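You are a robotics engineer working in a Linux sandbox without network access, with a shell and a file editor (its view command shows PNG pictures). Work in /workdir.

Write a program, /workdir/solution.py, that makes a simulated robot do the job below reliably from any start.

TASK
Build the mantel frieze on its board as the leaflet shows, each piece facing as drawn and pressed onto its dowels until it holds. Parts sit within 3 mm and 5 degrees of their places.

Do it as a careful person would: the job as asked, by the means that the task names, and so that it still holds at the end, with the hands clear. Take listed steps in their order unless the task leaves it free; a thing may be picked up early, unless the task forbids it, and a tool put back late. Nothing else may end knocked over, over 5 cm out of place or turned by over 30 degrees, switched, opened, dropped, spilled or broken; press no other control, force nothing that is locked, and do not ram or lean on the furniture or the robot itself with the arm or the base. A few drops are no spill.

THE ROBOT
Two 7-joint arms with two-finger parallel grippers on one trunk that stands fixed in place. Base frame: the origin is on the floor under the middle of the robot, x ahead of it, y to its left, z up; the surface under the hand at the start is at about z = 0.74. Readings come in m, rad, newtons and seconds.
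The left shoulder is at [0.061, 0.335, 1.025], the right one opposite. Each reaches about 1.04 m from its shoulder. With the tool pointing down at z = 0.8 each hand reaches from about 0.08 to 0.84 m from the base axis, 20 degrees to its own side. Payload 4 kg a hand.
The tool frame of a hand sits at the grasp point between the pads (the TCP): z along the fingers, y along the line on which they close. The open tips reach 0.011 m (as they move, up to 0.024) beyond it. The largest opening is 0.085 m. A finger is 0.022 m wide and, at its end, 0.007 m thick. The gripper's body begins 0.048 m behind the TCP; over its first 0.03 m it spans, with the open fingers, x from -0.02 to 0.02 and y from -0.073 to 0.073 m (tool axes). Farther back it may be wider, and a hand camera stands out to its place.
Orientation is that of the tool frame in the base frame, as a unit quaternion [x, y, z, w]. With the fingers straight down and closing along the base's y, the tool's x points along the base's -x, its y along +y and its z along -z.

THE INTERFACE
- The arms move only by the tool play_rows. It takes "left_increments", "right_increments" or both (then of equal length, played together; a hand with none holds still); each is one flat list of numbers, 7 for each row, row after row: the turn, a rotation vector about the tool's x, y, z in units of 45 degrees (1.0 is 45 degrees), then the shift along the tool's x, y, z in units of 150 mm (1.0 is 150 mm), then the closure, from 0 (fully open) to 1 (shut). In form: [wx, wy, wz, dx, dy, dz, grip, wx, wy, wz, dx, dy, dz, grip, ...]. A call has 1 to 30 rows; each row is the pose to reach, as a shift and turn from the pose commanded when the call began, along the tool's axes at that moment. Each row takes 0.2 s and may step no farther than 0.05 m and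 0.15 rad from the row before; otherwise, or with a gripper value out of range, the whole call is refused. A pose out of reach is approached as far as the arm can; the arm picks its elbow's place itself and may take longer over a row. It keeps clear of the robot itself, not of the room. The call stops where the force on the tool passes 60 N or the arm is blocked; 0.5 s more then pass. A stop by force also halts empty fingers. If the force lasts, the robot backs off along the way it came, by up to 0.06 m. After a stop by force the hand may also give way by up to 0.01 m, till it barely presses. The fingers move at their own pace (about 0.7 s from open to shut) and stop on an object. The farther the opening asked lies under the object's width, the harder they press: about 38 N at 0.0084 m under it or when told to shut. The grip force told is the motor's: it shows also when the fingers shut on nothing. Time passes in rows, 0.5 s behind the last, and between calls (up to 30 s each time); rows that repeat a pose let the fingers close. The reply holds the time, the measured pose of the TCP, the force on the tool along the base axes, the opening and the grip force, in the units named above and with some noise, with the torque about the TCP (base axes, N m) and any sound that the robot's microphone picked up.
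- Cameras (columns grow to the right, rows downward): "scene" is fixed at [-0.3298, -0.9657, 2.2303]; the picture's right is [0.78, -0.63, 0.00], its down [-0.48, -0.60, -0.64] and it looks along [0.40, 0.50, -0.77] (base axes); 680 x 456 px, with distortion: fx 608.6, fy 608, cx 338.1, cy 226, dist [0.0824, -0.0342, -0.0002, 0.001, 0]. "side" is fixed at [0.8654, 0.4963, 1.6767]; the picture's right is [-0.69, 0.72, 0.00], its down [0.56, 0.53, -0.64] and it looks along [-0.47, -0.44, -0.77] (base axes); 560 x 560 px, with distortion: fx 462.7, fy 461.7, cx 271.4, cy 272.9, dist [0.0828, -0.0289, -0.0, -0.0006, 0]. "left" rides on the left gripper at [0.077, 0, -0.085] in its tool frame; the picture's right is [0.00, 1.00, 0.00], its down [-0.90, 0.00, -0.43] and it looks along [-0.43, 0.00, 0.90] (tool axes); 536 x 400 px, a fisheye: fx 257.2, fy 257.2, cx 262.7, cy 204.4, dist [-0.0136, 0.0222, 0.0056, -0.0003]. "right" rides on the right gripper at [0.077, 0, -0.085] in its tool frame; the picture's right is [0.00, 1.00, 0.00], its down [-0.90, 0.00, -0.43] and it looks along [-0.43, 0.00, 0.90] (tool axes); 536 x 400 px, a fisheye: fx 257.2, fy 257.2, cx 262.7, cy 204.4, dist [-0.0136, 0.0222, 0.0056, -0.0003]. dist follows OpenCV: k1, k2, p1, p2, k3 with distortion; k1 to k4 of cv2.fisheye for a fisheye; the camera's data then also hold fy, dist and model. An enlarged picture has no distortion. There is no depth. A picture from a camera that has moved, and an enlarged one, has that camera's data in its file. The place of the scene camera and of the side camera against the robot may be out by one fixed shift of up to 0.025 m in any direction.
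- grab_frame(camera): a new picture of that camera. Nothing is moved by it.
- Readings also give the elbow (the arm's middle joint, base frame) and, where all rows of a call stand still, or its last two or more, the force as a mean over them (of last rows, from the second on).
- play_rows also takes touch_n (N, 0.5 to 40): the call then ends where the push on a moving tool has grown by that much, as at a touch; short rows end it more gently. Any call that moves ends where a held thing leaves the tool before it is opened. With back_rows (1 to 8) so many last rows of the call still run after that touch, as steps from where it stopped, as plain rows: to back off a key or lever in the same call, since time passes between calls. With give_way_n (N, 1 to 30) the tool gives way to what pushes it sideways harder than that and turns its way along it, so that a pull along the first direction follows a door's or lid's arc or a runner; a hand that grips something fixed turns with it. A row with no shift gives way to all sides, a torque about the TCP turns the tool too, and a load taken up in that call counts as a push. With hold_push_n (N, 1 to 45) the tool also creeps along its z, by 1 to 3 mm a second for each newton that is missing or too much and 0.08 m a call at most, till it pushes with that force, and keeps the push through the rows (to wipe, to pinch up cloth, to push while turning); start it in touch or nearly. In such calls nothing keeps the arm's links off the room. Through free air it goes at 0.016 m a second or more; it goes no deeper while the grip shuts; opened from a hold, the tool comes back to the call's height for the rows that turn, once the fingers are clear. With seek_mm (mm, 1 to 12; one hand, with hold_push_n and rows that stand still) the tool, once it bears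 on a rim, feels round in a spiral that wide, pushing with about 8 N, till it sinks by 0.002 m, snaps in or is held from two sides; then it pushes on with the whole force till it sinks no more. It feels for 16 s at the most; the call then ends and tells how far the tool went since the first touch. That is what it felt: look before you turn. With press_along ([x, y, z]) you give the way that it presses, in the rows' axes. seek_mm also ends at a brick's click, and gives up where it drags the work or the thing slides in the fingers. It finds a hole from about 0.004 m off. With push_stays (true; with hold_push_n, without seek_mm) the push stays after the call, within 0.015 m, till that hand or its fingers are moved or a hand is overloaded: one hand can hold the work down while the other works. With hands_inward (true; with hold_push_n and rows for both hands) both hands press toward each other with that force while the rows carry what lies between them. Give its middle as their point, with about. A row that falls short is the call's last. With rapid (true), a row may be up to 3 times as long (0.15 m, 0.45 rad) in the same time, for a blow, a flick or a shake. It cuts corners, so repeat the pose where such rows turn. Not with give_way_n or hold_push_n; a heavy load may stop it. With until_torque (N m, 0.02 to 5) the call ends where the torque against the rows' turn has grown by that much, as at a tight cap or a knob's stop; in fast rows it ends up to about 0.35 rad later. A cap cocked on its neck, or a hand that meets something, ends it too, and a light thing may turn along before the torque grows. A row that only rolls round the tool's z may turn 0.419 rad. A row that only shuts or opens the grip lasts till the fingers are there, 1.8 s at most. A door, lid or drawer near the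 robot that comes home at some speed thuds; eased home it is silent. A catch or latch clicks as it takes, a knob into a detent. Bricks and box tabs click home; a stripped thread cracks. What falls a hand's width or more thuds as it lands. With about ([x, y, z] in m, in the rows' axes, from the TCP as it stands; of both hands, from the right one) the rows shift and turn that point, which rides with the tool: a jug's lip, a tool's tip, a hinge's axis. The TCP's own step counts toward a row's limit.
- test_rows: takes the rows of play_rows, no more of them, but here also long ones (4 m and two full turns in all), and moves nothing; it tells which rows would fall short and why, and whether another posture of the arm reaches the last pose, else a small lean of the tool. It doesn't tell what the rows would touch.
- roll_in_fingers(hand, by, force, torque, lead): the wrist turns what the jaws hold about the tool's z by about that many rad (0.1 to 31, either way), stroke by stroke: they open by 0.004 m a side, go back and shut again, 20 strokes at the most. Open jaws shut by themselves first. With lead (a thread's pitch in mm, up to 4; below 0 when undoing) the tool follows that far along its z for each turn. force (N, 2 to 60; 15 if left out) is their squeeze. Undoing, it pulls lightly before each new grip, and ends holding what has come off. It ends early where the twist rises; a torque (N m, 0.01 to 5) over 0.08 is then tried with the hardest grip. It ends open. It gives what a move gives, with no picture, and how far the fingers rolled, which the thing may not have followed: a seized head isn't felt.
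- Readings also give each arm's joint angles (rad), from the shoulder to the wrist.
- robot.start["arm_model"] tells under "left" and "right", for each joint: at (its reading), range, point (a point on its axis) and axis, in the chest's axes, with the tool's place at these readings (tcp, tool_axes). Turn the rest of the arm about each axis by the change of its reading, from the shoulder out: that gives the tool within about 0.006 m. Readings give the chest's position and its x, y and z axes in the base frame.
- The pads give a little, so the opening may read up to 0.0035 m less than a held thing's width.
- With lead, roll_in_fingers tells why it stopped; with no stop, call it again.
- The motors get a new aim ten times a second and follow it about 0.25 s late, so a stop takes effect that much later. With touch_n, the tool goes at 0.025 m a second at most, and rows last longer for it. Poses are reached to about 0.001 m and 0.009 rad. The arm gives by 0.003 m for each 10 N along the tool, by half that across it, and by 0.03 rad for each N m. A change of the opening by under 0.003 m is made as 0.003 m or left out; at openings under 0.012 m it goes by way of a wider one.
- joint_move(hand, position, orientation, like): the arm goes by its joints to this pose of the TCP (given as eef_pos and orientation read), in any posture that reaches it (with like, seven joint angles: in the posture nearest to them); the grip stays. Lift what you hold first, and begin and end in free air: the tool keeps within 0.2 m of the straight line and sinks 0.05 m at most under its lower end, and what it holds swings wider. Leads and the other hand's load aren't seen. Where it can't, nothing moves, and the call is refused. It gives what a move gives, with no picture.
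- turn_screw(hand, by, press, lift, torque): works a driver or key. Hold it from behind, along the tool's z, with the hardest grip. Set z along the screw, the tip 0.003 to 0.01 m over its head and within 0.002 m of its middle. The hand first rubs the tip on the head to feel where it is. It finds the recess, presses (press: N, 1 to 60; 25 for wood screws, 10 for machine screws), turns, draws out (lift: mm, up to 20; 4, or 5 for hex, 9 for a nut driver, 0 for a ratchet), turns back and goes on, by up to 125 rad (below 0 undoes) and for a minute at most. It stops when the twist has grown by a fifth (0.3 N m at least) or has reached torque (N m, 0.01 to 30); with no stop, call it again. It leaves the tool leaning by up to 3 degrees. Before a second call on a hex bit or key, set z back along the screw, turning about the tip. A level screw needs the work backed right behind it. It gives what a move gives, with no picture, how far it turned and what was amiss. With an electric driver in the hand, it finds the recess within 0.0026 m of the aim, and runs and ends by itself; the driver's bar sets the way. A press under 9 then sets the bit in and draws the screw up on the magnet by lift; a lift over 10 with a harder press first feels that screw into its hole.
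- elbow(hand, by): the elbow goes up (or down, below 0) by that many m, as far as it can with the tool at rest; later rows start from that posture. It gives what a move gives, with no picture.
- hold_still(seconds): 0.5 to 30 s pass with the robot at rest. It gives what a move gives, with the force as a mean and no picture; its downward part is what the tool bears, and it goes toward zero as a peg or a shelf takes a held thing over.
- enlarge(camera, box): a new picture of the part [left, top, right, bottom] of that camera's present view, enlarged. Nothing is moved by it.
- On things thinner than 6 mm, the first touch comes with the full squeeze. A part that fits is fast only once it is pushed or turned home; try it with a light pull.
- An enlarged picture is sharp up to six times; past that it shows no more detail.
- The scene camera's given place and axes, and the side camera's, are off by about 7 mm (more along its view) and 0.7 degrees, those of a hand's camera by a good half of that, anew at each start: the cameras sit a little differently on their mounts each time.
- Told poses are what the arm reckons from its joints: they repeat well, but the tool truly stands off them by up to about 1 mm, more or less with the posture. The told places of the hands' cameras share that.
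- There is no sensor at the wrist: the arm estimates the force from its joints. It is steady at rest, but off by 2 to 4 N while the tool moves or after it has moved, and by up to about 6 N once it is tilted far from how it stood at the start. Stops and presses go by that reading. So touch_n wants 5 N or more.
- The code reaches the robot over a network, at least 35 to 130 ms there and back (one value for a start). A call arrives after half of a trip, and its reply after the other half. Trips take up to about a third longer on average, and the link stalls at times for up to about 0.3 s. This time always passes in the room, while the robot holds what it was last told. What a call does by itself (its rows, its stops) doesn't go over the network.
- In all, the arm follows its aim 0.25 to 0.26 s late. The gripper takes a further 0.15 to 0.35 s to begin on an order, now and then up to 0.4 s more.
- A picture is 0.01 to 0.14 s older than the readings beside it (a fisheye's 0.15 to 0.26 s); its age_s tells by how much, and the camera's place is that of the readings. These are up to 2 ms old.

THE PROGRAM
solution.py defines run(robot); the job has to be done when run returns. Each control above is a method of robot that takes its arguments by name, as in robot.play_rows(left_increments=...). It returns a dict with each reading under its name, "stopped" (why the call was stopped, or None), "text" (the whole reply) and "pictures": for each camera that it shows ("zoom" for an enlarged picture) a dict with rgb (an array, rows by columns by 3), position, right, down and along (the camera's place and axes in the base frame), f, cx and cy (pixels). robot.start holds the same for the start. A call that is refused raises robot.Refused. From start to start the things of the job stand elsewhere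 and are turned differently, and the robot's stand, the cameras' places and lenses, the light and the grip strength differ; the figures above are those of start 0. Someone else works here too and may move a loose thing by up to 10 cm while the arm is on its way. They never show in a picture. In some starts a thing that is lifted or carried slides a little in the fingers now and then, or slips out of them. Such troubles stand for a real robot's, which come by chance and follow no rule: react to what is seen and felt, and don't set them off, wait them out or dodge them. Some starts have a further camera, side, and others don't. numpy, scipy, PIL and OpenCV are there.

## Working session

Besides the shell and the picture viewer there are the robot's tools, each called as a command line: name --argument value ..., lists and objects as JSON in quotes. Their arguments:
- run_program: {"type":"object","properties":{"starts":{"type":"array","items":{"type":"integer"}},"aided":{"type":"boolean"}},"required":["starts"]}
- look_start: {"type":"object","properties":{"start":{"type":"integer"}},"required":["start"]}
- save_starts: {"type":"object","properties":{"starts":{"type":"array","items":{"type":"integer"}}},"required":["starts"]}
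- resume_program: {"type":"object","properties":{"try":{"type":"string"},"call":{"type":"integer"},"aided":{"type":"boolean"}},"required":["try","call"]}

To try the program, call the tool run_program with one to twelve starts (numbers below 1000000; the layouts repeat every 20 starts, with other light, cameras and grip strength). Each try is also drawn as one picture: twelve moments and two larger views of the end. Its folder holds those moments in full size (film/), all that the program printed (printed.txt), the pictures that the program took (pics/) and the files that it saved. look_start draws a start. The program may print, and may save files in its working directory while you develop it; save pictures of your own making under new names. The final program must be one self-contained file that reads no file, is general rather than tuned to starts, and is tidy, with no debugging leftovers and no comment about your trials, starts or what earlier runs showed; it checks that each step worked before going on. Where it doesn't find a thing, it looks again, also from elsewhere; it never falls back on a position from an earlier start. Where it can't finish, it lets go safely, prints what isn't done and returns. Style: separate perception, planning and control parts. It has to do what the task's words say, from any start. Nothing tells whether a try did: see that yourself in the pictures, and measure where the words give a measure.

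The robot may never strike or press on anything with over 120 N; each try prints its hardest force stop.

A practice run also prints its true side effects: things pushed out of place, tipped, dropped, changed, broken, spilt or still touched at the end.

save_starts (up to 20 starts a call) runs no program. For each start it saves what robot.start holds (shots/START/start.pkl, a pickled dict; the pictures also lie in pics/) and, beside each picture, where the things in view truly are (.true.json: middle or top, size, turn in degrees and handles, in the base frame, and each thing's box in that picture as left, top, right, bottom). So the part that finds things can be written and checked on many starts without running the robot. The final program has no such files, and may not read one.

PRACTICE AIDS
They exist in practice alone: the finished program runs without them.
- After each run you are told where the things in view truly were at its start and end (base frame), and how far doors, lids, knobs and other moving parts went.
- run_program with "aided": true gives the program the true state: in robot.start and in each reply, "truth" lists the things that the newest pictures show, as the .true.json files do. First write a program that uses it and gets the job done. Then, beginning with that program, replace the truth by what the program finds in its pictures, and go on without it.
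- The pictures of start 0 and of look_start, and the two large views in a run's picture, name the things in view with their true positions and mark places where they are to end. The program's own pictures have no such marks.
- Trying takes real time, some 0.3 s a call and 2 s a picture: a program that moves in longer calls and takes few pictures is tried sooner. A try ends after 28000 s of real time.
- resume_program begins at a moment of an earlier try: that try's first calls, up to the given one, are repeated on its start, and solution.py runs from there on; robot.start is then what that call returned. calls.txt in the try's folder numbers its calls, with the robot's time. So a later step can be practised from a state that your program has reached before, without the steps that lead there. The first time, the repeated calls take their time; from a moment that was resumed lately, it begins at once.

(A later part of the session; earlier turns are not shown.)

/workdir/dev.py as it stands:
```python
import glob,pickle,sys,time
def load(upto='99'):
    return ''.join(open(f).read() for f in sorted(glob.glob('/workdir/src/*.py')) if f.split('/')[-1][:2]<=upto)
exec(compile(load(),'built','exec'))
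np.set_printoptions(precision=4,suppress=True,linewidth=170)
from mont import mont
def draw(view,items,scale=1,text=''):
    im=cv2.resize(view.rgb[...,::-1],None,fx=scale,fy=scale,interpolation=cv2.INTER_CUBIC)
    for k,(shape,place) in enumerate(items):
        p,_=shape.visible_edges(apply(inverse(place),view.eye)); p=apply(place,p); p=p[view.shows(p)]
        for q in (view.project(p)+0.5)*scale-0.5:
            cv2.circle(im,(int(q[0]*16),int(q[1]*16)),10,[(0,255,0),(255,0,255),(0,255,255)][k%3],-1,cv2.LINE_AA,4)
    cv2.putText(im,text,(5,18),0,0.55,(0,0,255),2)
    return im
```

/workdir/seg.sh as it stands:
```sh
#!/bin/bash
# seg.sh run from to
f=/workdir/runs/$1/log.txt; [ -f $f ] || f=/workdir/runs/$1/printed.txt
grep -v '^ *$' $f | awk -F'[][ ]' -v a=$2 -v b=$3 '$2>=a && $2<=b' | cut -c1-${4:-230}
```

run_program --starts '[127,128,129,130,131,132,133,134,135,136,137,138]'

```text
start 127: the program ran to its end; ended at 1307 s after 728 calls; force stops 0; side effects: none; picture: runs/052_start127/film.png
truly, at the start (base frame, m): grooved block middle [0.484, 0.317, 0.748], turned 136.0 degrees; grooved block middle [0.624, 0.32, 0.748], turned 17.0 degrees; grooved block middle [0.573, 0.432, 0.748], turned -154.0 degrees; grooved block middle [0.286, 0.494, 0.748], turned 154.0 degrees; round rosette middle [0.286, 0.344, 0.747], turned 163.0 degrees; round rosette middle [0.401, 0.451, 0.747], turned 132.0 degrees; round rosette middle [0.398, 0.343, 0.747], turned -77.0 degrees; dark flat band middle [0.261, -0.025, 0.751], turned -90.0 degrees; toothed strip middle [0.421, -0.438, 0.748], turned 19.0 degrees; toothed strip middle [0.479, -0.296, 0.748], turned 22.0 degrees; toothed strip middle [0.572, -0.419, 0.748], turned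 15.0 degrees; toothed strip middle [0.407, -0.297, 0.748], turned -118.0 degrees; rounded moulding middle [0.314, -0.032, 0.753], turned -90.0 degrees; tall block middle [0.34, -0.342, 0.747], turned -103.0 degrees; tall block middle [0.714, -0.309, 0.747], turned -19.0 degrees; tall block middle [0.589, -0.29, 0.747], turned -6.0 degrees
truly, at the end (base frame, m): grooved block middle [0.502, 0.18, 0.767], turned -90.0 degrees; grooved block middle [0.502, -0.18, 0.767], turned -90.0 degrees; grooved block middle [0.502, 0.06, 0.767], turned -90.0 degrees; grooved block middle [0.502, -0.06, 0.767], turned -90.0 degrees; round rosette middle [0.502, 0.0, 0.765], turned 134.0 degrees; round rosette middle [0.502, 0.12, 0.765], turned 103.0 degrees; round rosette middle [0.502, -0.12, 0.765], turned -105.0 degrees; dark flat band middle [0.459, 0.0, 0.769], turned -90.0 degrees; toothed strip middle [0.44, -0.06, 0.766], turned -90.0 degrees; toothed strip middle [0.44, -0.18, 0.766], turned -90.0 degrees; toothed strip middle [0.44, 0.06, 0.766], turned -90.0 degrees; toothed strip middle [0.44, 0.18, 0.766], turned -90.0 degrees; rounded moulding middle [0.546, 0.0, 0.771], turned -90.0 degrees; tall block middle [0.561, 0.06, 0.775], turned -90.0 degrees; tall block middle [0.561, -0.18, 0.775], turned 90.0 degrees; tall block middle [0.561, -0.06, 0.775], turned -90.0 degrees
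996s END 18 hold; ['4314141', (370, 'redo -0'), (435, 'redo -0'), 'OK'] slides [518, 552, 641] stuck [367, 401, 432]

start 128: the program ran to its end; ended at 1470 s after 775 calls; force stops 0; side effects: none; picture: runs/052_start128/film.png
truly, at the start (base frame, m): grooved block middle [0.595, 0.401, 0.748], turned -24.0 degrees; grooved block middle [0.429, 0.41, 0.748], turned -48.0 degrees; grooved block middle [0.65, 0.495, 0.748], turned 106.0 degrees; grooved block middle [0.709, 0.393, 0.748], turned -57.0 degrees; round rosette middle [0.484, 0.613, 0.747], turned -94.0 degrees; round rosette middle [0.408, 0.598, 0.747], turned 118.0 degrees; round rosette middle [0.754, 0.612, 0.747], turned 84.0 degrees; dark flat band middle [0.422, 0.104, 0.751], turned -91.0 degrees; toothed strip middle [0.494, -0.249, 0.748], turned -139.0 degrees; toothed strip middle [0.426, -0.301, 0.748], turned 177.0 degrees; toothed strip middle [0.523, -0.339, 0.748], turned 139.0 degrees; toothed strip middle [0.689, -0.213, 0.748], turned -145.0 degrees; rounded moulding middle [0.464, 0.102, 0.753], turned -92.0 degrees; tall block middle [0.614, -0.343, 0.747], turned 3.0 degrees; tall block middle [0.867, -0.101, 0.747], turned 167.0 degrees; tall block middle [0.559, -0.178, 0.747], turned -72.0 degrees
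truly, at the end (base frame, m): grooved block middle [0.652, 0.039, 0.767], turned -90.0 degrees; grooved block middle [0.652, -0.081, 0.767], turned -90.0 degrees; grooved block middle [0.652, 0.159, 0.767], turned -90.0 degrees; grooved block middle [0.652, 0.279, 0.767], turned -90.0 degrees; round rosette middle [0.652, 0.099, 0.765], turned -150.0 degrees; round rosette middle [0.652, 0.219, 0.765], turned 90.0 degrees; round rosette middle [0.652, -0.021, 0.765], turned -5.0 degrees; dark flat band middle [0.609, 0.099, 0.769], turned -90.0 degrees; toothed strip middle [0.59, 0.039, 0.766], turned -90.0 degrees; toothed strip middle [0.59, -0.081, 0.766], turned -90.0 degrees; toothed strip middle [0.59, 0.159, 0.766], turned -90.0 degrees; toothed strip middle [0.59, 0.279, 0.766], turned -90.0 degrees; rounded moulding middle [0.696, 0.099, 0.771], turned -90.0 degrees; tall block middle [0.711, -0.081, 0.775], turned -90.0 degrees; tall block middle [0.711, 0.039, 0.775], turned -90.0 degrees; tall block middle [0.711, 0.279, 0.775], turned 90.0 degrees
1048s END 18 hold; ['4314141', (94, 'grooved block is not where it was'), 'OK'] slides [521] stuck [376, 546]

start 129: the program ran to its end; ended at 1637 s after 848 calls; force stops 0; side effects: none; picture: runs/052_start129/film.png
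truly, at the start (base frame, m): grooved block middle [0.595, 0.34, 0.748], turned 112.0 degrees; grooved block middle [0.583, 0.433, 0.748], turned 143.0 degrees; grooved block middle [0.413, 0.421, 0.748], turned -8.0 degrees; grooved block middle [0.689, 0.473, 0.748], turned -14.0 degrees; round rosette middle [0.333, 0.374, 0.747], turned -123.0 degrees; round rosette middle [0.438, 0.547, 0.747], turned 95.0 degrees; round rosette middle [0.333, 0.551, 0.747], turned 125.0 degrees; dark flat band middle [0.329, 0.05, 0.751], turned -88.0 degrees; toothed strip middle [0.404, -0.35, 0.748], turned 116.0 degrees; toothed strip middle [0.62, -0.365, 0.748], turned -88.0 degrees; toothed strip middle [0.505, -0.342, 0.748], turned 119.0 degrees; toothed strip middle [0.306, -0.304, 0.748], turned 22.0 degrees; rounded moulding middle [0.378, 0.066, 0.753], turned -90.0 degrees; tall block middle [0.444, -0.248, 0.747], turned -90.0 degrees; tall block middle [0.636, -0.264, 0.747], turned 90.0 degrees; tall block middle [0.351, -0.23, 0.747], turned 72.0 degrees
truly, at the end (base frame, m): grooved block middle [0.552, -0.13, 0.767], turned -90.0 degrees; grooved block middle [0.552, 0.23, 0.767], turned -90.0 degrees; grooved block middle [0.552, 0.11, 0.767], turned -90.0 degrees; grooved block middle [0.552, -0.01, 0.767], turned -90.0 degrees; round rosette middle [0.552, 0.05, 0.765], turned 180.0 degrees; round rosette middle [0.552, 0.17, 0.765], turned 76.0 degrees; round rosette middle [0.552, -0.07, 0.765], turned 76.0 degrees; dark flat band middle [0.51, 0.05, 0.769], turned -90.0 degrees; toothed strip middle [0.49, 0.11, 0.766], turned -90.0 degrees; toothed strip middle [0.49, 0.23, 0.766], turned -90.0 degrees; toothed strip middle [0.49, -0.01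, 0.766], turned -90.0 degrees; toothed strip middle [0.49, -0.13, 0.766], turned -90.0 degrees; rounded moulding middle [0.596, 0.05, 0.771], turned -90.0 degrees; tall block middle [0.611, -0.13, 0.775], turned 90.0 degrees; tall block middle [0.611, -0.01, 0.775], turned -90.0 degrees; tall block middle [0.611, 0.23, 0.775], turned -90.0 degrees
1161s END 18 hold; ['4314141', (183, 'fingers did not close on rosette as they should'), (444, 'redo 0'), (621, 'tall block has slid too far in fingers'), (765, 'redo -0'), 'OK'] slides [551, 618, 621, 675] stuck [441, 697, 762]

start 130: the program ran to its end; ended at 1475 s after 810 calls; force stops 0; side effects: none; picture: runs/052_start130/film.png
truly, at the start (base frame, m): grooved block middle [0.798, 0.355, 0.748], turned 97.0 degrees; grooved block middle [0.462, 0.475, 0.748], turned -83.0 degrees; grooved block middle [0.601, 0.29, 0.748], turned -65.0 degrees; grooved block middle [0.735, 0.253, 0.748], turned 56.0 degrees; round rosette middle [0.473, 0.255, 0.747], turned -31.0 degrees; round rosette middle [0.495, 0.367, 0.747], turned 47.0 degrees; round rosette middle [0.65, 0.458, 0.747], turned -85.0 degrees; dark flat band middle [0.41, -0.04, 0.751], turned -88.0 degrees; toothed strip middle [0.835, -0.316, 0.748], turned 95.0 degrees; toothed strip middle [0.663, -0.459, 0.748], turned 174.0 degrees; toothed strip middle [0.439, -0.363, 0.748], turned 88.0 degrees; toothed strip middle [0.501, -0.455, 0.748], turned 127.0 degrees; rounded moulding middle [0.456, -0.103, 0.753], turned -91.0 degrees; tall block middle [0.668, -0.385, 0.747], turned -3.0 degrees; tall block middle [0.516, -0.322, 0.747], turned -44.0 degrees; tall block middle [0.58, -0.411, 0.747], turned 133.0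 degrees
truly, at the end (base frame, m): grooved block middle [0.652, -0.11, 0.767], turned -90.0 degrees; grooved block middle [0.652, -0.23, 0.767], turned -90.0 degrees; grooved block middle [0.652, 0.01, 0.767], turned -90.0 degrees; grooved block middle [0.652, 0.13, 0.767], turned -90.0 degrees; round rosette middle [0.652, -0.05, 0.765], turned -54.0 degrees; round rosette middle [0.652, 0.07, 0.765], turned 16.0 degrees; round rosette middle [0.652, -0.17, 0.765], turned -113.0 degrees; dark flat band middle [0.609, -0.05, 0.769], turned -90.0 degrees; toothed strip middle [0.59, 0.13, 0.766], turned -90.0 degrees; toothed strip middle [0.59, -0.23, 0.766], turned -90.0 degrees; toothed strip middle [0.59, 0.01, 0.766], turned -90.0 degrees; toothed strip middle [0.59, -0.11, 0.766], turned -90.0 degrees; rounded moulding middle [0.696, -0.05, 0.771], turned -90.0 degrees; tall block middle [0.711, 0.01, 0.775], turned -90.0 degrees; tall block middle [0.711, -0.23, 0.775], turned 90.0 degrees; tall block middle [0.711, -0.11, 0.775], turned -90.0 degrees
1089s END 18 hold; ['4314141', (163, 'grooved block is not where it was'), (467, 'redo -0'), (582, 'redo -1'), 'OK'] slides [555, 656] stuck [322, 464, 579, 585]

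start 131: the program ran to its end; ended at 1513 s after 795 calls; force stops 0; side effects: none; picture: runs/052_start131/film.png
truly, at the start (base frame, m): grooved block middle [0.394, 0.506, 0.748], turned 54.0 degrees; grooved block middle [0.491, 0.285, 0.748], turned 118.0 degrees; grooved block middle [0.843, 0.28, 0.748], turned -3.0 degrees; grooved block middle [0.728, 0.441, 0.748], turned -179.0 degrees; round rosette middle [0.532, 0.465, 0.747], turned -150.0 degrees; round rosette middle [0.47, 0.365, 0.747], turned 88.0 degrees; round rosette middle [0.377, 0.335, 0.747], turned 80.0 degrees; dark flat band middle [0.386, 0.024, 0.751], turned 90.0 degrees; toothed strip middle [0.649, -0.371, 0.748], turned 86.0 degrees; toothed strip middle [0.61, -0.294, 0.748], turned 140.0 degrees; toothed strip middle [0.549, -0.375, 0.748], turned 133.0 degrees; toothed strip middle [0.722, -0.369, 0.748], turned -118.0 degrees; rounded moulding middle [0.416, 0.0, 0.753], turned -90.0 degrees; tall block middle [0.706, -0.262, 0.747], turned 42.0 degrees; tall block middle [0.836, -0.325, 0.747], turned 24.0 degrees; tall block middle [0.423, -0.516, 0.747], turned 89.0 degrees
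truly, at the end (base frame, m): grooved block middle [0.602, -0.06, 0.767], turned -90.0 degrees; grooved block middle [0.602, 0.18, 0.767], turned -90.0 degrees; grooved block middle [0.602, -0.18, 0.767], turned -90.0 degrees; grooved block middle [0.602, 0.06, 0.767], turned -90.0 degrees; round rosette middle [0.602, 0.12, 0.765], turned 178.0 degrees; round rosette middle [0.602, 0.0, 0.765], turned 56.0 degrees; round rosette middle [0.602, -0.12, 0.765], turned 76.0 degrees; dark flat band middle [0.559, 0.0, 0.769], turned 90.0 degrees; toothed strip middle [0.54, -0.06, 0.766], turned -90.0 degrees; toothed strip middle [0.54, 0.06, 0.766], turned -90.0 degrees; toothed strip middle [0.54, 0.18, 0.766], turned -90.0 degrees; toothed strip middle [0.54, -0.18, 0.766], turned -90.0 degrees; rounded moulding middle [0.645, -0.001, 0.771], turned -90.0 degrees; tall block middle [0.661, -0.061, 0.775], turned -90.0 degrees; tall block middle [0.661, 0.179, 0.775], turned 90.0 degrees; tall block middle [0.661, 0.059, 0.775], turned -90.0 degrees
1096s END 18 hold; ['4324041', (380, 'toothed strip slipped out'), (580, 'tall block slipped out'), 'OK'] slides [] stuck [620]

start 132: the program ran to its end; ended at 1433 s after 768 calls; force stops 0; side effects: none; picture: runs/052_start132/film.png
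truly, at the start (base frame, m): grooved block middle [0.494, 0.369, 0.748], turned 14.0 degrees; grooved block middle [0.462, 0.284, 0.748], turned 100.0 degrees; grooved block middle [0.549, 0.494, 0.748], turned 8.0 degrees; grooved block middle [0.643, 0.313, 0.748], turned 23.0 degrees; round rosette middle [0.422, 0.46, 0.747], turned 81.0 degrees; round rosette middle [0.39, 0.372, 0.747], turned -17.0 degrees; round rosette middle [0.671, 0.421, 0.747], turned 148.0 degrees; dark flat band middle [0.31, 0.024, 0.751], turned -92.0 degrees; toothed strip middle [0.553, -0.381, 0.748], turned -41.0 degrees; toothed strip middle [0.369, -0.499, 0.748], turned 96.0 degrees; toothed strip middle [0.473, -0.364, 0.748], turned 90.0 degrees; toothed strip middle [0.414, -0.292, 0.748], turned 141.0 degrees; rounded moulding middle [0.368, 0.018, 0.753], turned -93.0 degrees; tall block middle [0.345, -0.394, 0.747], turned -143.0 degrees; tall block middle [0.505, -0.287, 0.747], turned -91.0 degrees; tall block middle [0.475, -0.51, 0.747], turned -178.0 degrees
truly, at the end (base frame, m): grooved block middle [0.552, -0.06, 0.767], turned -90.0 degrees; grooved block middle [0.552, 0.18, 0.767], turned -90.0 degrees; grooved block middle [0.552, 0.06, 0.767], turned -90.0 degrees; grooved block middle [0.552, -0.18, 0.767], turned -90.0 degrees; round rosette middle [0.552, 0.0, 0.765], turned 54.0 degrees; round rosette middle [0.552, -0.12, 0.765], turned -74.0 degrees; round rosette middle [0.552, 0.12, 0.765], turned 120.0 degrees; dark flat band middle [0.509, 0.0, 0.769], turned -90.0 degrees; toothed strip middle [0.49, -0.18, 0.766], turned -90.0 degrees; toothed strip middle [0.49, -0.06, 0.766], turned -90.0 degrees; toothed strip middle [0.49, 0.06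, 0.766], turned -90.0 degrees; toothed strip middle [0.49, 0.18, 0.766], turned -90.0 degrees; rounded moulding middle [0.596, 0.0, 0.771], turned -90.0 degrees; tall block middle [0.611, 0.18, 0.775], turned -90.0 degrees; tall block middle [0.611, -0.06, 0.775], turned 90.0 degrees; tall block middle [0.611, 0.06, 0.775], turned 90.0 degrees
1070s END 18 hold; ['4314141', (240, 'rosette has slid too far in fingers'), (298, 'dark band slipped out'), 'OK'] slides [237] stuck [429, 596, 690]

start 133: the program ran to its end; ended at 1729 s after 941 calls; force stops 0; side effects: none; picture: runs/052_start133/film.png
truly, at the start (base frame, m): grooved block middle [0.428, 0.443, 0.748], turned 136.0 degrees; grooved block middle [0.805, 0.234, 0.748], turned 103.0 degrees; grooved block middle [0.609, 0.426, 0.748], turned 30.0 degrees; grooved block middle [0.614, 0.254, 0.748], turned 1.0 degrees; round rosette middle [0.447, 0.258, 0.747], turned 58.0 degrees; round rosette middle [0.419, 0.345, 0.747], turned 113.0 degrees; round rosette middle [0.519, 0.349, 0.747], turned 128.0 degrees; dark flat band middle [0.353, -0.074, 0.751], turned -87.0 degrees; toothed strip middle [0.376, -0.503, 0.748], turned -139.0 degrees; toothed strip middle [0.613, -0.466, 0.748], turned 66.0 degrees; toothed strip middle [0.714, -0.39, 0.748], turned 108.0 degrees; toothed strip middle [0.491, -0.362, 0.748], turned 130.0 degrees; rounded moulding middle [0.415, -0.053, 0.753], turned -88.0 degrees; tall block middle [0.571, -0.364, 0.747], turned -78.0 degrees; tall block middle [0.371, -0.387, 0.747], turned 97.0 degrees; tall block middle [0.801, -0.298, 0.747], turned 115.0 degrees
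truly, at the end (base frame, m): grooved block middle [0.602, -0.11, 0.767], turned -90.0 degrees; grooved block middle [0.602, -0.23, 0.767], turned -89.0 degrees; grooved block middle [0.602, 0.13, 0.767], turned -90.0 degrees; grooved block middle [0.602, 0.01, 0.767], turned -90.0 degrees; round rosette middle [0.602, -0.17, 0.765], turned 29.0 degrees; round rosette middle [0.602, 0.07, 0.765], turned 76.0 degrees; round rosette middle [0.602, -0.05, 0.765], turned 103.0 degrees; dark flat band middle [0.559, -0.05, 0.769], turned -90.0 degrees; toothed strip middle [0.54, -0.23, 0.766], turned -90.0 degrees; toothed strip middle [0.54, 0.01, 0.766], turned -90.0 degrees; toothed strip middle [0.54, -0.11, 0.766], turned -90.0 degrees; toothed strip middle [0.54, 0.13, 0.766], turned -90.0 degrees; rounded moulding middle [0.646, -0.05, 0.771], turned -90.0 degrees; tall block middle [0.661, -0.23, 0.775], turned -90.0 degrees; tall block middle [0.661, -0.11, 0.775], turned -90.0 degrees; tall block middle [0.661, 0.13, 0.775], turned -90.0 degrees
1230s END 18 hold; ['4324041', (90, 'grooved block slipped out'), (105, 'grooved block slipped out'), (153, 'grooved block slipped out'), (294, 'redo -0'), (294, 'rosette has slid too far in fingers'), (615, 'redo -0'), (731, 'tall block slipped out'), (761, 'tall block slipped out'), (874, 'redo -0'), 'OK'] slides [292, 655, 717, 780] stuck [291, 612, 678, 871]

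start 134: the program ran to its end; ended at 1823 s after 806 calls; force stops 0; side effects: frieze mutule3 on the floor; picture: runs/052_start134/film.png
truly, at the start (base frame, m): grooved block middle [0.438, 0.384, 0.748], turned 138.0 degrees; grooved block middle [0.559, 0.31, 0.748], turned 55.0 degrees; grooved block middle [0.659, 0.352, 0.748], turned 177.0 degrees; grooved block middle [0.823, 0.256, 0.748], turned 116.0 degrees; round rosette middle [0.376, 0.502, 0.747], turned -74.0 degrees; round rosette middle [0.467, 0.257, 0.747], turned 161.0 degrees; round rosette middle [0.495, 0.491, 0.747], turned 42.0 degrees; dark flat band middle [0.366, 0.008, 0.751], turned -92.0 degrees; toothed strip middle [0.516, -0.332, 0.748], turned -13.0 degrees; toothed strip middle [0.541, -0.394, 0.748], turned -89.0 degrees; toothed strip middle [0.614, -0.291, 0.748], turned 104.0 degrees; toothed strip middle [0.655, -0.459, 0.748], turned -162.0 degrees; rounded moulding middle [0.407, -0.008, 0.753], turned -90.0 degrees; tall block middle [0.366, -0.409, 0.747], turned 21.0 degrees; tall block middle [0.826, -0.277, 0.747], turned -10.0 degrees; tall block middle [0.702, -0.322, 0.747], turned -78.0 degrees
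truly, at the end (base frame, m): grooved block middle [0.602, -0.18, 0.767], turned -90.0 degrees; grooved block middle [0.602, -0.06, 0.767], turned -90.0 degrees; grooved block middle [0.602, 0.18, 0.767], turned -90.0 degrees; grooved block middle [0.602, 0.06, 0.767], turned -90.0 degrees; round rosette middle [0.602, 0.0, 0.765], turned -105.0 degrees; round rosette middle [0.602, -0.12, 0.765], turned 133.0 degrees; round rosette middle [0.602, 0.12, 0.765], turned 10.0 degrees; dark flat band middle [0.559, 0.0, 0.769], turned -90.0 degrees; toothed strip middle [0.54, -0.18, 0.766], turned -90.0 degrees; toothed strip middle [0.54, -0.06, 0.766], turned -90.0 degrees; toothed strip middle [0.54, 0.06, 0.766], turned -90.0 degrees; toothed strip middle [0.54, 0.18, 0.766], turned -90.0 degrees; rounded moulding middle [0.646, 0.0, 0.771], turned -90.0 degrees; tall block middle [0.661, -0.18, 0.775], turned -90.0 degrees; tall block middle [0.661, 0.06, 0.775], turned -90.0 degrees; tall block middle [0.661, -0.06, 0.775], turned 90.0 degrees
1516s END 16 hold; ['4324041', (120, 'grooved block is not where it was'), (136, 'gap -8'), (508, 'tall block slipped out'), (619, 'drag'), (698, 'survey'), (712, 'fingers did not close on tall block as they should'), (751, 'survey'), (805, 'survey'), (805, 'GIVEUP', 'no tall block is to be found')] slides [186] stuck [251, 273, 347, 374, 436, 547]

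start 135: the program ran to its end; ended at 1418 s after 763 calls; force stops 0; side effects: none; picture: runs/052_start135/film.png
truly, at the start (base frame, m): grooved block middle [0.427, 0.287, 0.748], turned -168.0 degrees; grooved block middle [0.513, 0.23, 0.748], turned -19.0 degrees; grooved block middle [0.761, 0.262, 0.748], turned 118.0 degrees; grooved block middle [0.659, 0.232, 0.748], turned -84.0 degrees; round rosette middle [0.563, 0.42, 0.747], turned 168.0 degrees; round rosette middle [0.674, 0.318, 0.747], turned -106.0 degrees; round rosette middle [0.529, 0.342, 0.747], turned -60.0 degrees; dark flat band middle [0.352, -0.076, 0.751], turned -88.0 degrees; toothed strip middle [0.484, -0.396, 0.748], turned 81.0 degrees; toothed strip middle [0.371, -0.43, 0.748], turned -178.0 degrees; toothed strip middle [0.467, -0.491, 0.748], turned 11.0 degrees; toothed strip middle [0.629, -0.338, 0.748], turned 28.0 degrees; rounded moulding middle [0.414, -0.082, 0.753], turned -92.0 degrees; tall block middle [0.702, -0.538, 0.747], turned -178.0 degrees; tall block middle [0.378, -0.372, 0.747], turned 62.0 degrees; tall block middle [0.734, 0.016, 0.757], turned 96.0 degrees
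truly, at the end (base frame, m): grooved block middle [0.602, 0.13, 0.767], turned -90.0 degrees; grooved block middle [0.602, 0.01, 0.767], turned -90.0 degrees; grooved block middle [0.602, -0.23, 0.767], turned -90.0 degrees; grooved block middle [0.602, -0.11, 0.767], turned -90.0 degrees; round rosette middle [0.602, 0.07, 0.765], turned 135.0 degrees; round rosette middle [0.602, -0.17, 0.765], turned -133.0 degrees; round rosette middle [0.602, -0.05, 0.765], turned -91.0 degrees; dark flat band middle [0.559, -0.05, 0.769], turned 90.0 degrees; toothed strip middle [0.54, 0.13, 0.766], turned -90.0 degrees; toothed strip middle [0.54, 0.01, 0.766], turned -90.0 degrees; toothed strip middle [0.54, -0.11, 0.766], turned -90.0 degrees; toothed strip middle [0.54, -0.23, 0.766], turned -90.0 degrees; rounded moulding middle [0.646, -0.05, 0.771], turned -90.0 degrees; tall block middle [0.661, 0.01, 0.775], turned -90.0 degrees; tall block middle [0.661, -0.11, 0.775], turned -90.0 degrees; tall block middle [0.661, 0.13, 0.775], turned 90.0 degrees
1048s END 18 hold; ['4324041', (236, 'redo 0'), (284, 'dark band slipped out'), (467, 'redo 0'), (659, 'redo -0'), 'OK'] slides [] stuck [69, 233, 401, 464, 470, 499, 526, 610, 656]

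start 136: the program ran to its end; ended at 1406 s after 769 calls; force stops 0; side effects: none; picture: runs/052_start136/film.png
truly, at the start (base frame, m): grooved block middle [0.535, 0.411, 0.748], turned -34.0 degrees; grooved block middle [0.811, 0.474, 0.748], turned 82.0 degrees; grooved block middle [0.574, 0.606, 0.748], turned 56.0 degrees; grooved block middle [0.701, 0.501, 0.748], turned 19.0 degrees; round rosette middle [0.364, 0.487, 0.747], turned 141.0 degrees; round rosette middle [0.53, 0.5, 0.747], turned -112.0 degrees; round rosette middle [0.463, 0.624, 0.747], turned -37.0 degrees; dark flat band middle [0.377, 0.108, 0.751], turned -92.0 degrees; toothed strip middle [0.47, -0.207, 0.748], turned 101.0 degrees; toothed strip middle [0.38, -0.193, 0.748], turned -148.0 degrees; toothed strip middle [0.566, -0.199, 0.748], turned 167.0 degrees; toothed strip middle [0.507, -0.281, 0.748], turned -50.0 degrees; rounded moulding middle [0.416, 0.1, 0.753], turned -90.0 degrees; tall block middle [0.388, -0.336, 0.747], turned -175.0 degrees; tall block middle [0.607, -0.346, 0.747], turned 158.0 degrees; tall block middle [0.746, -0.163, 0.747], turned 58.0 degrees
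truly, at the end (base frame, m): grooved block middle [0.602, 0.04, 0.767], turned -90.0 degrees; grooved block middle [0.602, 0.28, 0.767], turned -90.0 degrees; grooved block middle [0.602, -0.08, 0.767], turned -90.0 degrees; grooved block middle [0.602, 0.16, 0.767], turned -90.0 degrees; round rosette middle [0.602, 0.1, 0.765], turned 110.0 degrees; round rosette middle [0.602, 0.22, 0.765], turned -137.0 degrees; round rosette middle [0.602, -0.02, 0.765], turned -99.0 degrees; dark flat band middle [0.559, 0.1, 0.769], turned -90.0 degrees; toothed strip middle [0.54, 0.16, 0.766], turned -90.0 degrees; toothed strip middle [0.54, 0.28, 0.766], turned -91.0 degrees; toothed strip middle [0.54, 0.04, 0.766], turned -90.0 degrees; toothed strip middle [0.54, -0.08, 0.766], turned -90.0 degrees; rounded moulding middle [0.646, 0.1, 0.771], turned -90.0 degrees; tall block middle [0.661, 0.16, 0.775], turned -90.0 degrees; tall block middle [0.661, 0.28, 0.775], turned -90.0 degrees; tall block middle [0.661, 0.04, 0.775], turned -90.0 degrees
1022s END 18 hold; ['4324041', (92, 'grooved block is not where it was'), (209, 'redo 0'), (407, 'redo -0'), 'OK'] slides [567, 680] stuck [173, 206, 343, 404, 411, 639]

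start 137: the program ran to its end; ended at 1415 s after 768 calls; force stops 0; side effects: none; picture: runs/052_start137/film.png
truly, at the start (base frame, m): grooved block middle [0.481, 0.3, 0.748], turned -166.0 degrees; grooved block middle [0.59, 0.264, 0.748], turned 46.0 degrees; grooved block middle [0.688, 0.339, 0.748], turned -99.0 degrees; grooved block middle [0.605, 0.428, 0.748], turned -172.0 degrees; round rosette middle [0.771, 0.281, 0.747], turned -77.0 degrees; round rosette middle [0.524, 0.383, 0.747], turned -23.0 degrees; round rosette middle [0.441, 0.429, 0.747], turned -177.0 degrees; dark flat band middle [0.416, -0.123, 0.751], turned -95.0 degrees; toothed strip middle [0.817, -0.331, 0.748], turned 20.0 degrees; toothed strip middle [0.604, -0.326, 0.748], turned -10.0 degrees; toothed strip middle [0.73, -0.507, 0.748], turned 48.0 degrees; toothed strip middle [0.65, -0.454, 0.748], turned -57.0 degrees; rounded moulding middle [0.467, 0.014, 0.753], turned -90.0 degrees; tall block middle [0.444, -0.428, 0.747], turned -105.0 degrees; tall block middle [0.53, -0.315, 0.747], turned 60.0 degrees; tall block middle [0.728, -0.288, 0.757], turned -1.0 degrees
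truly, at the end (base frame, m): grooved block middle [0.652, 0.129, 0.767], turned -90.0 degrees; grooved block middle [0.652, 0.009, 0.767], turned -90.0 degrees; grooved block middle [0.652, -0.231, 0.767], turned -90.0 degrees; grooved block middle [0.652, -0.111, 0.767], turned -90.0 degrees; round rosette middle [0.652, -0.051, 0.765], turned -104.0 degrees; round rosette middle [0.652, 0.069, 0.765], turned -49.0 degrees; round rosette middle [0.652, -0.171, 0.765], turned -144.0 degrees; dark flat band middle [0.609, -0.051, 0.769], turned -90.0 degrees; toothed strip middle [0.59, 0.129, 0.766], turned -90.0 degrees; toothed strip middle [0.59, -0.231, 0.766], turned -90.0 degrees; toothed strip middle [0.59, 0.009, 0.766], turned -90.0 degrees; toothed strip middle [0.59, -0.111, 0.766], turned -90.0 degrees; rounded moulding middle [0.696, -0.051, 0.771], turned -90.0 degrees; tall block middle [0.711, -0.111, 0.775], turned 90.0 degrees; tall block middle [0.711, -0.231, 0.775], turned 90.0 degrees; tall block middle [0.711, 0.129, 0.775], turned 90.0 degrees
1034s END 18 hold; ['4324041', (435, 'redo -0'), (443, 'redo -1'), (691, 'redo 0'), 'OK'] slides [] stuck [329, 432, 440, 593, 688]

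start 138: the program ran to its end; ended at 1409 s after 755 calls; force stops 0; side effects: none; picture: runs/052_start138/film.png
truly, at the start (base frame, m): grooved block middle [0.637, 0.295, 0.748], turned 64.0 degrees; grooved block middle [0.429, 0.251, 0.748], turned 165.0 degrees; grooved block middle [0.655, 0.466, 0.748], turned -84.0 degrees; grooved block middle [0.434, 0.436, 0.748], turned 121.0 degrees; round rosette middle [0.751, 0.243, 0.747], turned -145.0 degrees; round rosette middle [0.393, 0.349, 0.747], turned -119.0 degrees; round rosette middle [0.578, 0.386, 0.747], turned 16.0 degrees; dark flat band middle [0.379, -0.034, 0.751], turned -90.0 degrees; toothed strip middle [0.457, -0.38, 0.748], turned 8.0 degrees; toothed strip middle [0.772, -0.338, 0.748], turned -1.0 degrees; toothed strip middle [0.537, -0.355, 0.748], turned 1.0 degrees; toothed strip middle [0.681, -0.322, 0.748], turned 82.0 degrees; rounded moulding middle [0.416, -0.05, 0.753], turned -90.0 degrees; tall block middle [0.377, -0.308, 0.747], turned 82.0 degrees; tall block middle [0.56, -0.464, 0.747], turned -28.0 degrees; tall block middle [0.466, -0.542, 0.747], turned -64.0 degrees
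truly, at the end (base frame, m): grooved block middle [0.602, 0.01, 0.767], turned -90.0 degrees; grooved block middle [0.602, 0.13, 0.767], turned -90.0 degrees; grooved block middle [0.602, -0.11, 0.767], turned -90.0 degrees; grooved block middle [0.602, -0.23, 0.767], turned -90.0 degrees; round rosette middle [0.602, -0.17, 0.765], turned -173.0 degrees; round rosette middle [0.602, 0.07, 0.765], turned -117.0 degrees; round rosette middle [0.602, -0.05, 0.765], turned -13.0 degrees; dark flat band middle [0.559, -0.05, 0.769], turned -90.0 degrees; toothed strip middle [0.54, -0.23, 0.766], turned -90.0 degrees; toothed strip middle [0.54, 0.01, 0.766], turned -90.0 degrees; toothed strip middle [0.54, -0.11, 0.766], turned -90.0 degrees; toothed strip middle [0.54, 0.13, 0.766], turned -90.0 degrees; rounded moulding middle [0.646, -0.05, 0.771], turned -90.0 degrees; tall block middle [0.661, -0.11, 0.775], turned -90.0 degrees; tall block middle [0.661, 0.01, 0.775], turned -90.0 degrees; tall block middle [0.661, 0.13, 0.775], turned -90.0 degrees
1031s END 18 hold; ['4324041', (57, 'grooved block is not where it was'), (161, 'grooved block slipped out'), 'OK'] slides [613] stuck [354, 556, 636]
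```

```bash
cd /workdir && ls runs | tail -30 && ./seg.sh 052_start134 480 730
```

```text
048_start112
048_start113
048_start114
048_start115
049_start113
050_start113
051_start108
051_start116
051_start117
051_start118
051_start119
051_start120
051_start121
051_start122
051_start123
051_start124
051_start125
051_start126
052_start127
052_start128
052_start129
052_start130
052_start131
052_start132
052_start133
052_start134
052_start135
052_start136
052_start137
052_start138
[480 918s 752]   held 0.83 slide -0.0 -0.0 0.2 -0.1 0.0 -0.1 | at -0.3 0.8 10.3 0.0 0.4 0.0 |  B 0.2 0.4 0.2 -0.0 -0.0 0.0 B -0.2 -0.0 0.6 -0.0 -0.1 0.1
[482 920s 754]   slide   792.0:-1,2,4
[484 920s 756]   held 0.85 slide 0.0 0.0 0.0 -0.1 0.0 -0.0 | at -0.2 -0.4 0.8 -0.0 -0.2 -0.0 |  B 0.3 0.1 0.2 -0.0 -0.0 0.0 B -0.1 0.0 0.6 -0.0 -0.1 0.1
[484 920s 756]   release 
[496 940s 766]    ! None snap
[497 941s 767]   push True right tilt 0 z0 808.9  809.6:-1,2,7 809.5:-4,0,14 809.4:-5,-0,19 809.2:-6,-0,25 808.0:-7,-2,31
[497 941s 767] == checkpoint tall block
[499 946s 769] refresh [0, 0, 0, 0, 0, 4, 1] tall1(0.383,-0.313,2) 0.12
[499 946s 775] MOVE tall block right w48 tilt 50/40 to [ 0.429 -0.311  0.74 ] stage q [-0.752  0.468 -0.646]
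[502 956s 779] track True 0.92 -0.3 0.4 0.2 -0.0 0.1 -0.1
[506 962s 782]   picked w48.1 [-2.9  1.9 -0.7]
[508 968s 786]    ! stopped in row 5 (right hand): the held thing left the tool; the commanded pose is now the measured one None
[508 968s 786] SETBACK the tall block slipped out of the fingers [0.0, 37.3]
[509 968s 786]    ! None thud, thud
[515 978s 795] refresh [0, 0, 0, 0, 0, 3, 1] 
[515 978s 834]   window [ 0.522  -0.2109  0.7652] 0.51 0.099 533.4 -179.7 760.2 3.8 -18.2 0.0
[515 978s 857]   window [ 0.3105 -0.2259  0.7652] 0.40 0.071 312.3 -227.4 773.8 0.7 179.7 -0.1
[515 978s 898]   window [ 0.483  -0.2019  0.7652] 0.49 0.098 511.7 -195.2 777.3 -70.3 43.6 -78.5
[515 978s 898] SEARCH [511, 513, 515] 5 (0.423, -0.308, 0.804) (0.0, 1.0, 0.0) -> None
[515 978s 902] refresh [0, 0, 0, 0, 0, 3, 1] 
[515 978s 902] == checkpoint tall block
[517 1011s 912] refresh [0, 0, 0, 0, 0, 3, 1] tall1(0.365,-0.408,-69) 0.12
[517 1011s 916] MOVE tall block right w48 tilt 50/40 to [ 0.444 -0.431  0.74 ] stage q [-0.939  0.749 -0.97 ]
[519 1020s 919] track True 0.88 0.2 0.1 0.1 0.1 0.1 0.0
[523 1027s 922]   picked w48.1 [ 0.4  1.  -0.8]
[526 1034s 926]   held 0.96 slide 0.4 0.0 0.8 0.2 -0.7 -0.5 | at -217.2 -251.0 16.2 0.5 0.9 0.3 | 
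[528 1037s 928]   release 
[530 1040s 929] == checkpoint tall block
[532 1043s 931] refresh [0, 0, 0, 0, 0, 3, 1] tall0(0.444,-0.432,-0) 0.10
[532 1043s 934] MOVE tall block right w48 tilt 0/0 to [ 0.661 -0.18   0.759] slot q [-0.648  0.339 -0.269]
[534 1048s 936] track True 0.92 0.1 0.2 0.4 -0.0 -0.1 -0.1
[538 1054s 938]   picked w48.1 [-1.5  2.2 -0.3]
[540 1058s 942]   held 0.80 slide -0.0 -0.2 0.2 -0.1 0.5 -0.0 | at 1.8 0.2 40.6 0.0 -0.7 0.3 |  B 0.8 0.3 0.0 -0.0 0.1 -0.0
[543 1061s 945]   held 0.94 slide 0.0 0.0 -0.0 -0.1 -0.1 -0.1 | at 2.0 -0.3 10.8 -0.2 0.5 -0.3 |  B 1.0 0.5 0.1 0.0 0.0 0.0
[545 1064s 947]    ! stopped in row 4 (right hand): touch None
[547 1067s 949]   slide STUCK  791.8:-5,1,13 787.0:-1,1,4
[548 1067s 950]   held 0.92 slide -0.0 -0.0 -0.0 -0.2 -0.3 0.0 | at -0.1 0.2 1.5 -0.4 0.2 0.2 |  B 0.9 0.6 0.1 0.0 0.0 0.0
[548 1067s 950]   release 
[557 1079s 957]    ! None snap
[558 1081s 957]   push True right tilt 0 z0 816.8  817.8:-2,3,7 817.6:-5,2,15 816.3:-5,0,20
[558 1081s 957] == checkpoint tall block
[560 1083s 960] refresh [0, 0, 0, 0, 0, 2, 1] tall1(0.702,-0.322,-168) 0.12
[560 1083s 968] MOVE tall block right w48 tilt 0/0 to [ 0.722 -0.311  0.747] stage q [-0.024  0.735 -0.063]
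[562 1092s 972] track True 0.96 -0.4 -0.3 0.3 0.0 -0.1 0.0
[566 1098s 975]   picked w48.1 [-0.9  2.6  1.6]
[568 1102s 979]   held 0.95 slide 0.1 -0.1 0.1 -0.0 0.4 -0.0 | at 61.0 -131.9 23.4 91.1 52.4 -90.8 | 
[570 1105s 981]   release 
[572 1108s 982] == checkpoint tall block
[574 1110s 984] refresh [0, 0, 0, 0, 0, 2, 1] tall1(0.714,-0.326,-120) 0.12
[574 1110s 987] MOVE tall block right w48 tilt 40/50 to [ 0.729 -0.326  0.74 ] stage q [-0.305  0.913 -0.356]
[576 1115s 990] track True 0.99 -0.2 -0.4 -0.0 -0.0 0.0 0.0
[580 1122s 992]   picked w48.1 [-0.6  1.   0.2]
[583 1130s 998]   held 0.96 slide -0.2 -0.1 1.0 0.1 -0.1 -0.1 | at 68.1 -146.5 15.9 -0.1 0.1 60.3 | 
[585 1133s 999]   release 
[587 1135s 1000] == checkpoint tall block
[590 1141s 1003] refresh [0, 0, 0, 0, 0, 2, 1] tall0(0.729,-0.326,-120) 0.12
[590 1141s 1004] MOVE tall block right w48 tilt 0/0 to [ 0.661 -0.059  0.759] slot q [0.281 0.986 0.325]
[593 1148s 1007] track True 0.90 -0.1 -0.6 0.4 0.1 0.0 0.0
[597 1155s 1010]   picked w48.1 [-0.3  1.1 -0.4]
[599 1159s 1014]   held 0.72 slide -0.1 -0.2 -0.0 -0.2 0.0 0.0 | at 1.8 -0.4 48.5 0.1 0.0 0.4 |  B 0.7 0.8 0.3 -0.0 -0.0 -0.0
[602 1162s 1016]   held 0.93 slide 0.2 -0.0 -0.2 -0.1 0.1 -0.1 | at 2.6 0.0 11.1 0.0 -0.1 -0.1 |  B 1.0 0.5 0.6 -0.0 0.0 -0.0
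[605 1166s 1019]   slide   786.7:-2,3,4
[606 1166s 1020]   held 0.92 slide -0.2 0.1 0.1 -0.2 -0.3 -0.1 | at -0.4 -0.2 0.9 0.2 0.3 0.1 |  B 1.2 0.8 0.5 0.0 0.0 -0.0
[606 1166s 1020]   release 
[616 1179s 1026]    ! None snap
[617 1181s 1027]   push True right tilt 0 z0 817.2  817.8:-2,2,7 817.7:-3,1,12 817.5:-5,0,19 816.4:-7,-0,24
[617 1181s 1027] == checkpoint tall block
[619 1184s 1029] refresh [0, 0, 0, 0, 0, 1, 1] tall1(0.826,-0.277,-100) 0.12
[619 1184s 1030] HANDOVER tall1(0.826,-0.277,-100) 0.12 None
[619 1184s 1030] PULL tall1(0.826,-0.277,-100) 0.12 None
[619 1184s 1035] DRAG tall1(0.826,-0.277,-100) 0.12 ('right', '824.6 -278.9 780.7 -76.4 132.3 20.5', '-42.4 -42.5 0.0 0.0 0.0 0.0')
[622 1198s 1040]    ! stopped in row 6 (right hand): touch None
[624 1203s 1043]   dragged  780.6:2,5,5
[624 1203s 1043] == checkpoint tall block
[627 1208s 1045] refresh [0, 0, 0, 0, 0, 1, 1] tall1(0.795,-0.306,-100) 0.12
[627 1208s 1048] MOVE tall block right w48 tilt 30/60 to [ 0.714 -0.386  0.74 ] stage q [0.178 1.002 0.138]
[630 1216s 1051] track True 0.87 -0.6 0.0 0.3 0.0 0.1 0.0
[634 1222s 1054]   picked w48.1 [0.6 1.6 0.5]
[637 1231s 1059]   held 0.98 slide 0.0 -0.1 0.7 -0.1 0.7 -0.0 | at 52.9 -206.4 16.4 0.2 -0.8 59.7 | 
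[639 1234s 1061]   release 
[641 1236s 1062] == checkpoint tall block
[643 1240s 1064] refresh [0, 0, 0, 0, 0, 1, 1] tall0(0.715,-0.386,60) 0.11
[643 1240s 1065] MOVE tall block right w48 tilt 10/10 to [0.662 0.061 0.759] slot q [-0.4    0.937 -0.375]
[646 1249s 1068] track True 0.99 0.5 -0.0 0.7 -0.0 0.0 -0.1
[650 1255s 1071]   picked w48.1 [-1.5  2.5  0.7]
[653 1262s 1076]   held 0.97 slide 0.1 -0.2 0.1 -0.3 0.2 0.1 | at 3.6 0.2 48.1 -0.0 -0.1 -0.4 |  B 0.5 0.8 0.3 -0.0 0.0 -0.0
[656 1266s 1079]   held 0.93 slide 0.1 -0.0 -0.1 -0.1 -0.1 0.1 | at 1.9 -0.9 10.7 0.0 -0.1 0.0 |  B 1.0 1.0 0.5 0.0 0.0 0.0
[659 1270s 1081]   slide   785.0:0,1,4
[660 1270s 1082]   held 0.85 slide -0.0 -0.0 -0.0 -0.1 -0.2 -0.1 | at -0.4 0.1 1.1 0.1 0.2 0.0 |  B 0.9 0.8 0.8 -0.0 0.0 -0.0
[660 1270s 1082]   release 
[670 1284s 1087]    ! None snap
[671 1285s 1088]   push True right tilt 8 z0 818.8  819.2:-1,1,5 819.1:-1,1,10 818.8:-2,-0,15 817.7:-5,-1,20
[671 1285s 1088] == checkpoint tall block
[698 1366s 1125] refresh [0, 0, 0, 0, 0, 0, 1] 
[706 1394s 1134] refresh [0, 0, 0, 0, 0, 0, 1] 
[706 1394s 1156]   window [0.6395 0.0917 0.7652] 0.38 0.046 633.9 62.8 771.5 41.5 2.5 -175.1
[706 1394s 1167]   window [0.641  0.1322 0.7652] 0.32 0.041 636.7 124.9 783.9 -29.6 -45.5 170.1
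[706 1394s 1184]   window [0.6395 0.0347 0.7652] 0.63 0.038 636.8 60.0 775.9 0.6 84.1 1.5
[706 1394s 1184] SEARCH [702, 704, 706] 5 (0.609, 0.171, 0.776) (0.0, 1.0, 0.0) -> tall1(0.654,0.060,0) 0.04 ASKEW z0.778 up[-0.99  0.02  0.1 ]
[706 1394s 1185] refresh [0, 0, 0, 0, 0, 1, 1] 
[706 1394s 1190] MOVE tall block left w34 tilt 6/0 to [0.474 0.295 0.747] stage q [-0.588  0.588 -0.819]
[709 1430s 1201] track True 0.57 2.8 0.1 0.5 0.8 -0.5 0.3
[712 1439s 1207] SETBACK the fingers did not close on the tall block as they should [29.2, 85.3]
[712 1439s 1207]   release 
[726 1470s 1220] refresh [0, 0, 0, 0, 0, 0, 1] 
[726 1470s 1239]   window [ 0.641  -0.0359  0.7652] 0.35 0.049 634.5 12.0 790.5 -4.6 -39.4 174.9
[726 1470s 1248]   window [0.641  0.0271 0.7652] 0.51 0.076 637.1 13.2 772.4 -131.3 3.1 -120.0
[726 1470s 1262]   window [ 0.5525 -0.0344  0.7652] None
[726 1470s 1262] SEARCH [719, 724, 726] 5 (0.655, 0.06, 0.775) (0.0, 1.0, 0.0) -> None
[726 1470s 1263] refresh [0, 0, 0, 0, 0, 0, 1] 
[726 1470s 1263] == checkpoint tall block
```

```bash
cd /workdir && python3 rv.py 052_start134 "[502,505,506,507,508,511,513,515]" 1; ls runs/052_start134 runs/052_start134/pics | head -40; sed -n 500,516p runs/052_start134/calls.txt | cut -c1-600; cat runs/052_start134/printed.txt | tail
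```

```text
runs/052_start134:
calls.txt
film
film.png
log.txt
pics
printed.txt
solution.py
start.pkl
state115.pkl
state127.pkl
state145.pkl
state174.pkl
state204.pkl
state234.pkl
state253.pkl
state284.pkl
state328.pkl
state358.pkl
state385.pkl
state414.pkl
state449.pkl
state497.pkl
state515.pkl
state53.pkl
state530.pkl
state558.pkl
state572.pkl
state587.pkl
state617.pkl
state624.pkl
state641.pkl
state671.pkl
state726.pkl
state83.pkl
views.pkl

runs/052_start134/pics:
000_left.json
000_left.png
500 953.5 s play_rows
501 955.5 s play_rows
502 955.5 s enlarge
503 956.5 s play_rows
504 959.0 s play_rows
505 960.7 s play_rows
506 961.8 s play_rows
507 966.4 s play_rows
508 967.7 s play_rows
509 968.5 s play_rows
510 971.6 s play_rows
511 971.7 s enlarge
512 975.3 s play_rows
513 975.4 s enlarge
514 978.2 s play_rows
515 978.2 s enlarge
516 1011.4 s play_rows
1516s END 16 hold; ['4324041', (120, 'grooved block is not where it was'), (136, 'gap -8'), (508, 'tall block slipped out'), (619, 'drag'), (698, 'survey'), (712, 'fingers did not close on tall block as they should'), (751, 'survey'), (805, 'survey'), (805, 'GIVEUP', 'no tall block is to be found')] slides [186] stuck [251, 273, 347, 374, 436, 547]Traceback (most recent call last):
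  File "/workdir/rv.py", line 21, in <module>
    d=R[c]; v=view_from(d); sc=scene_from(d['state'])
      ~^^^
KeyError: 505
```

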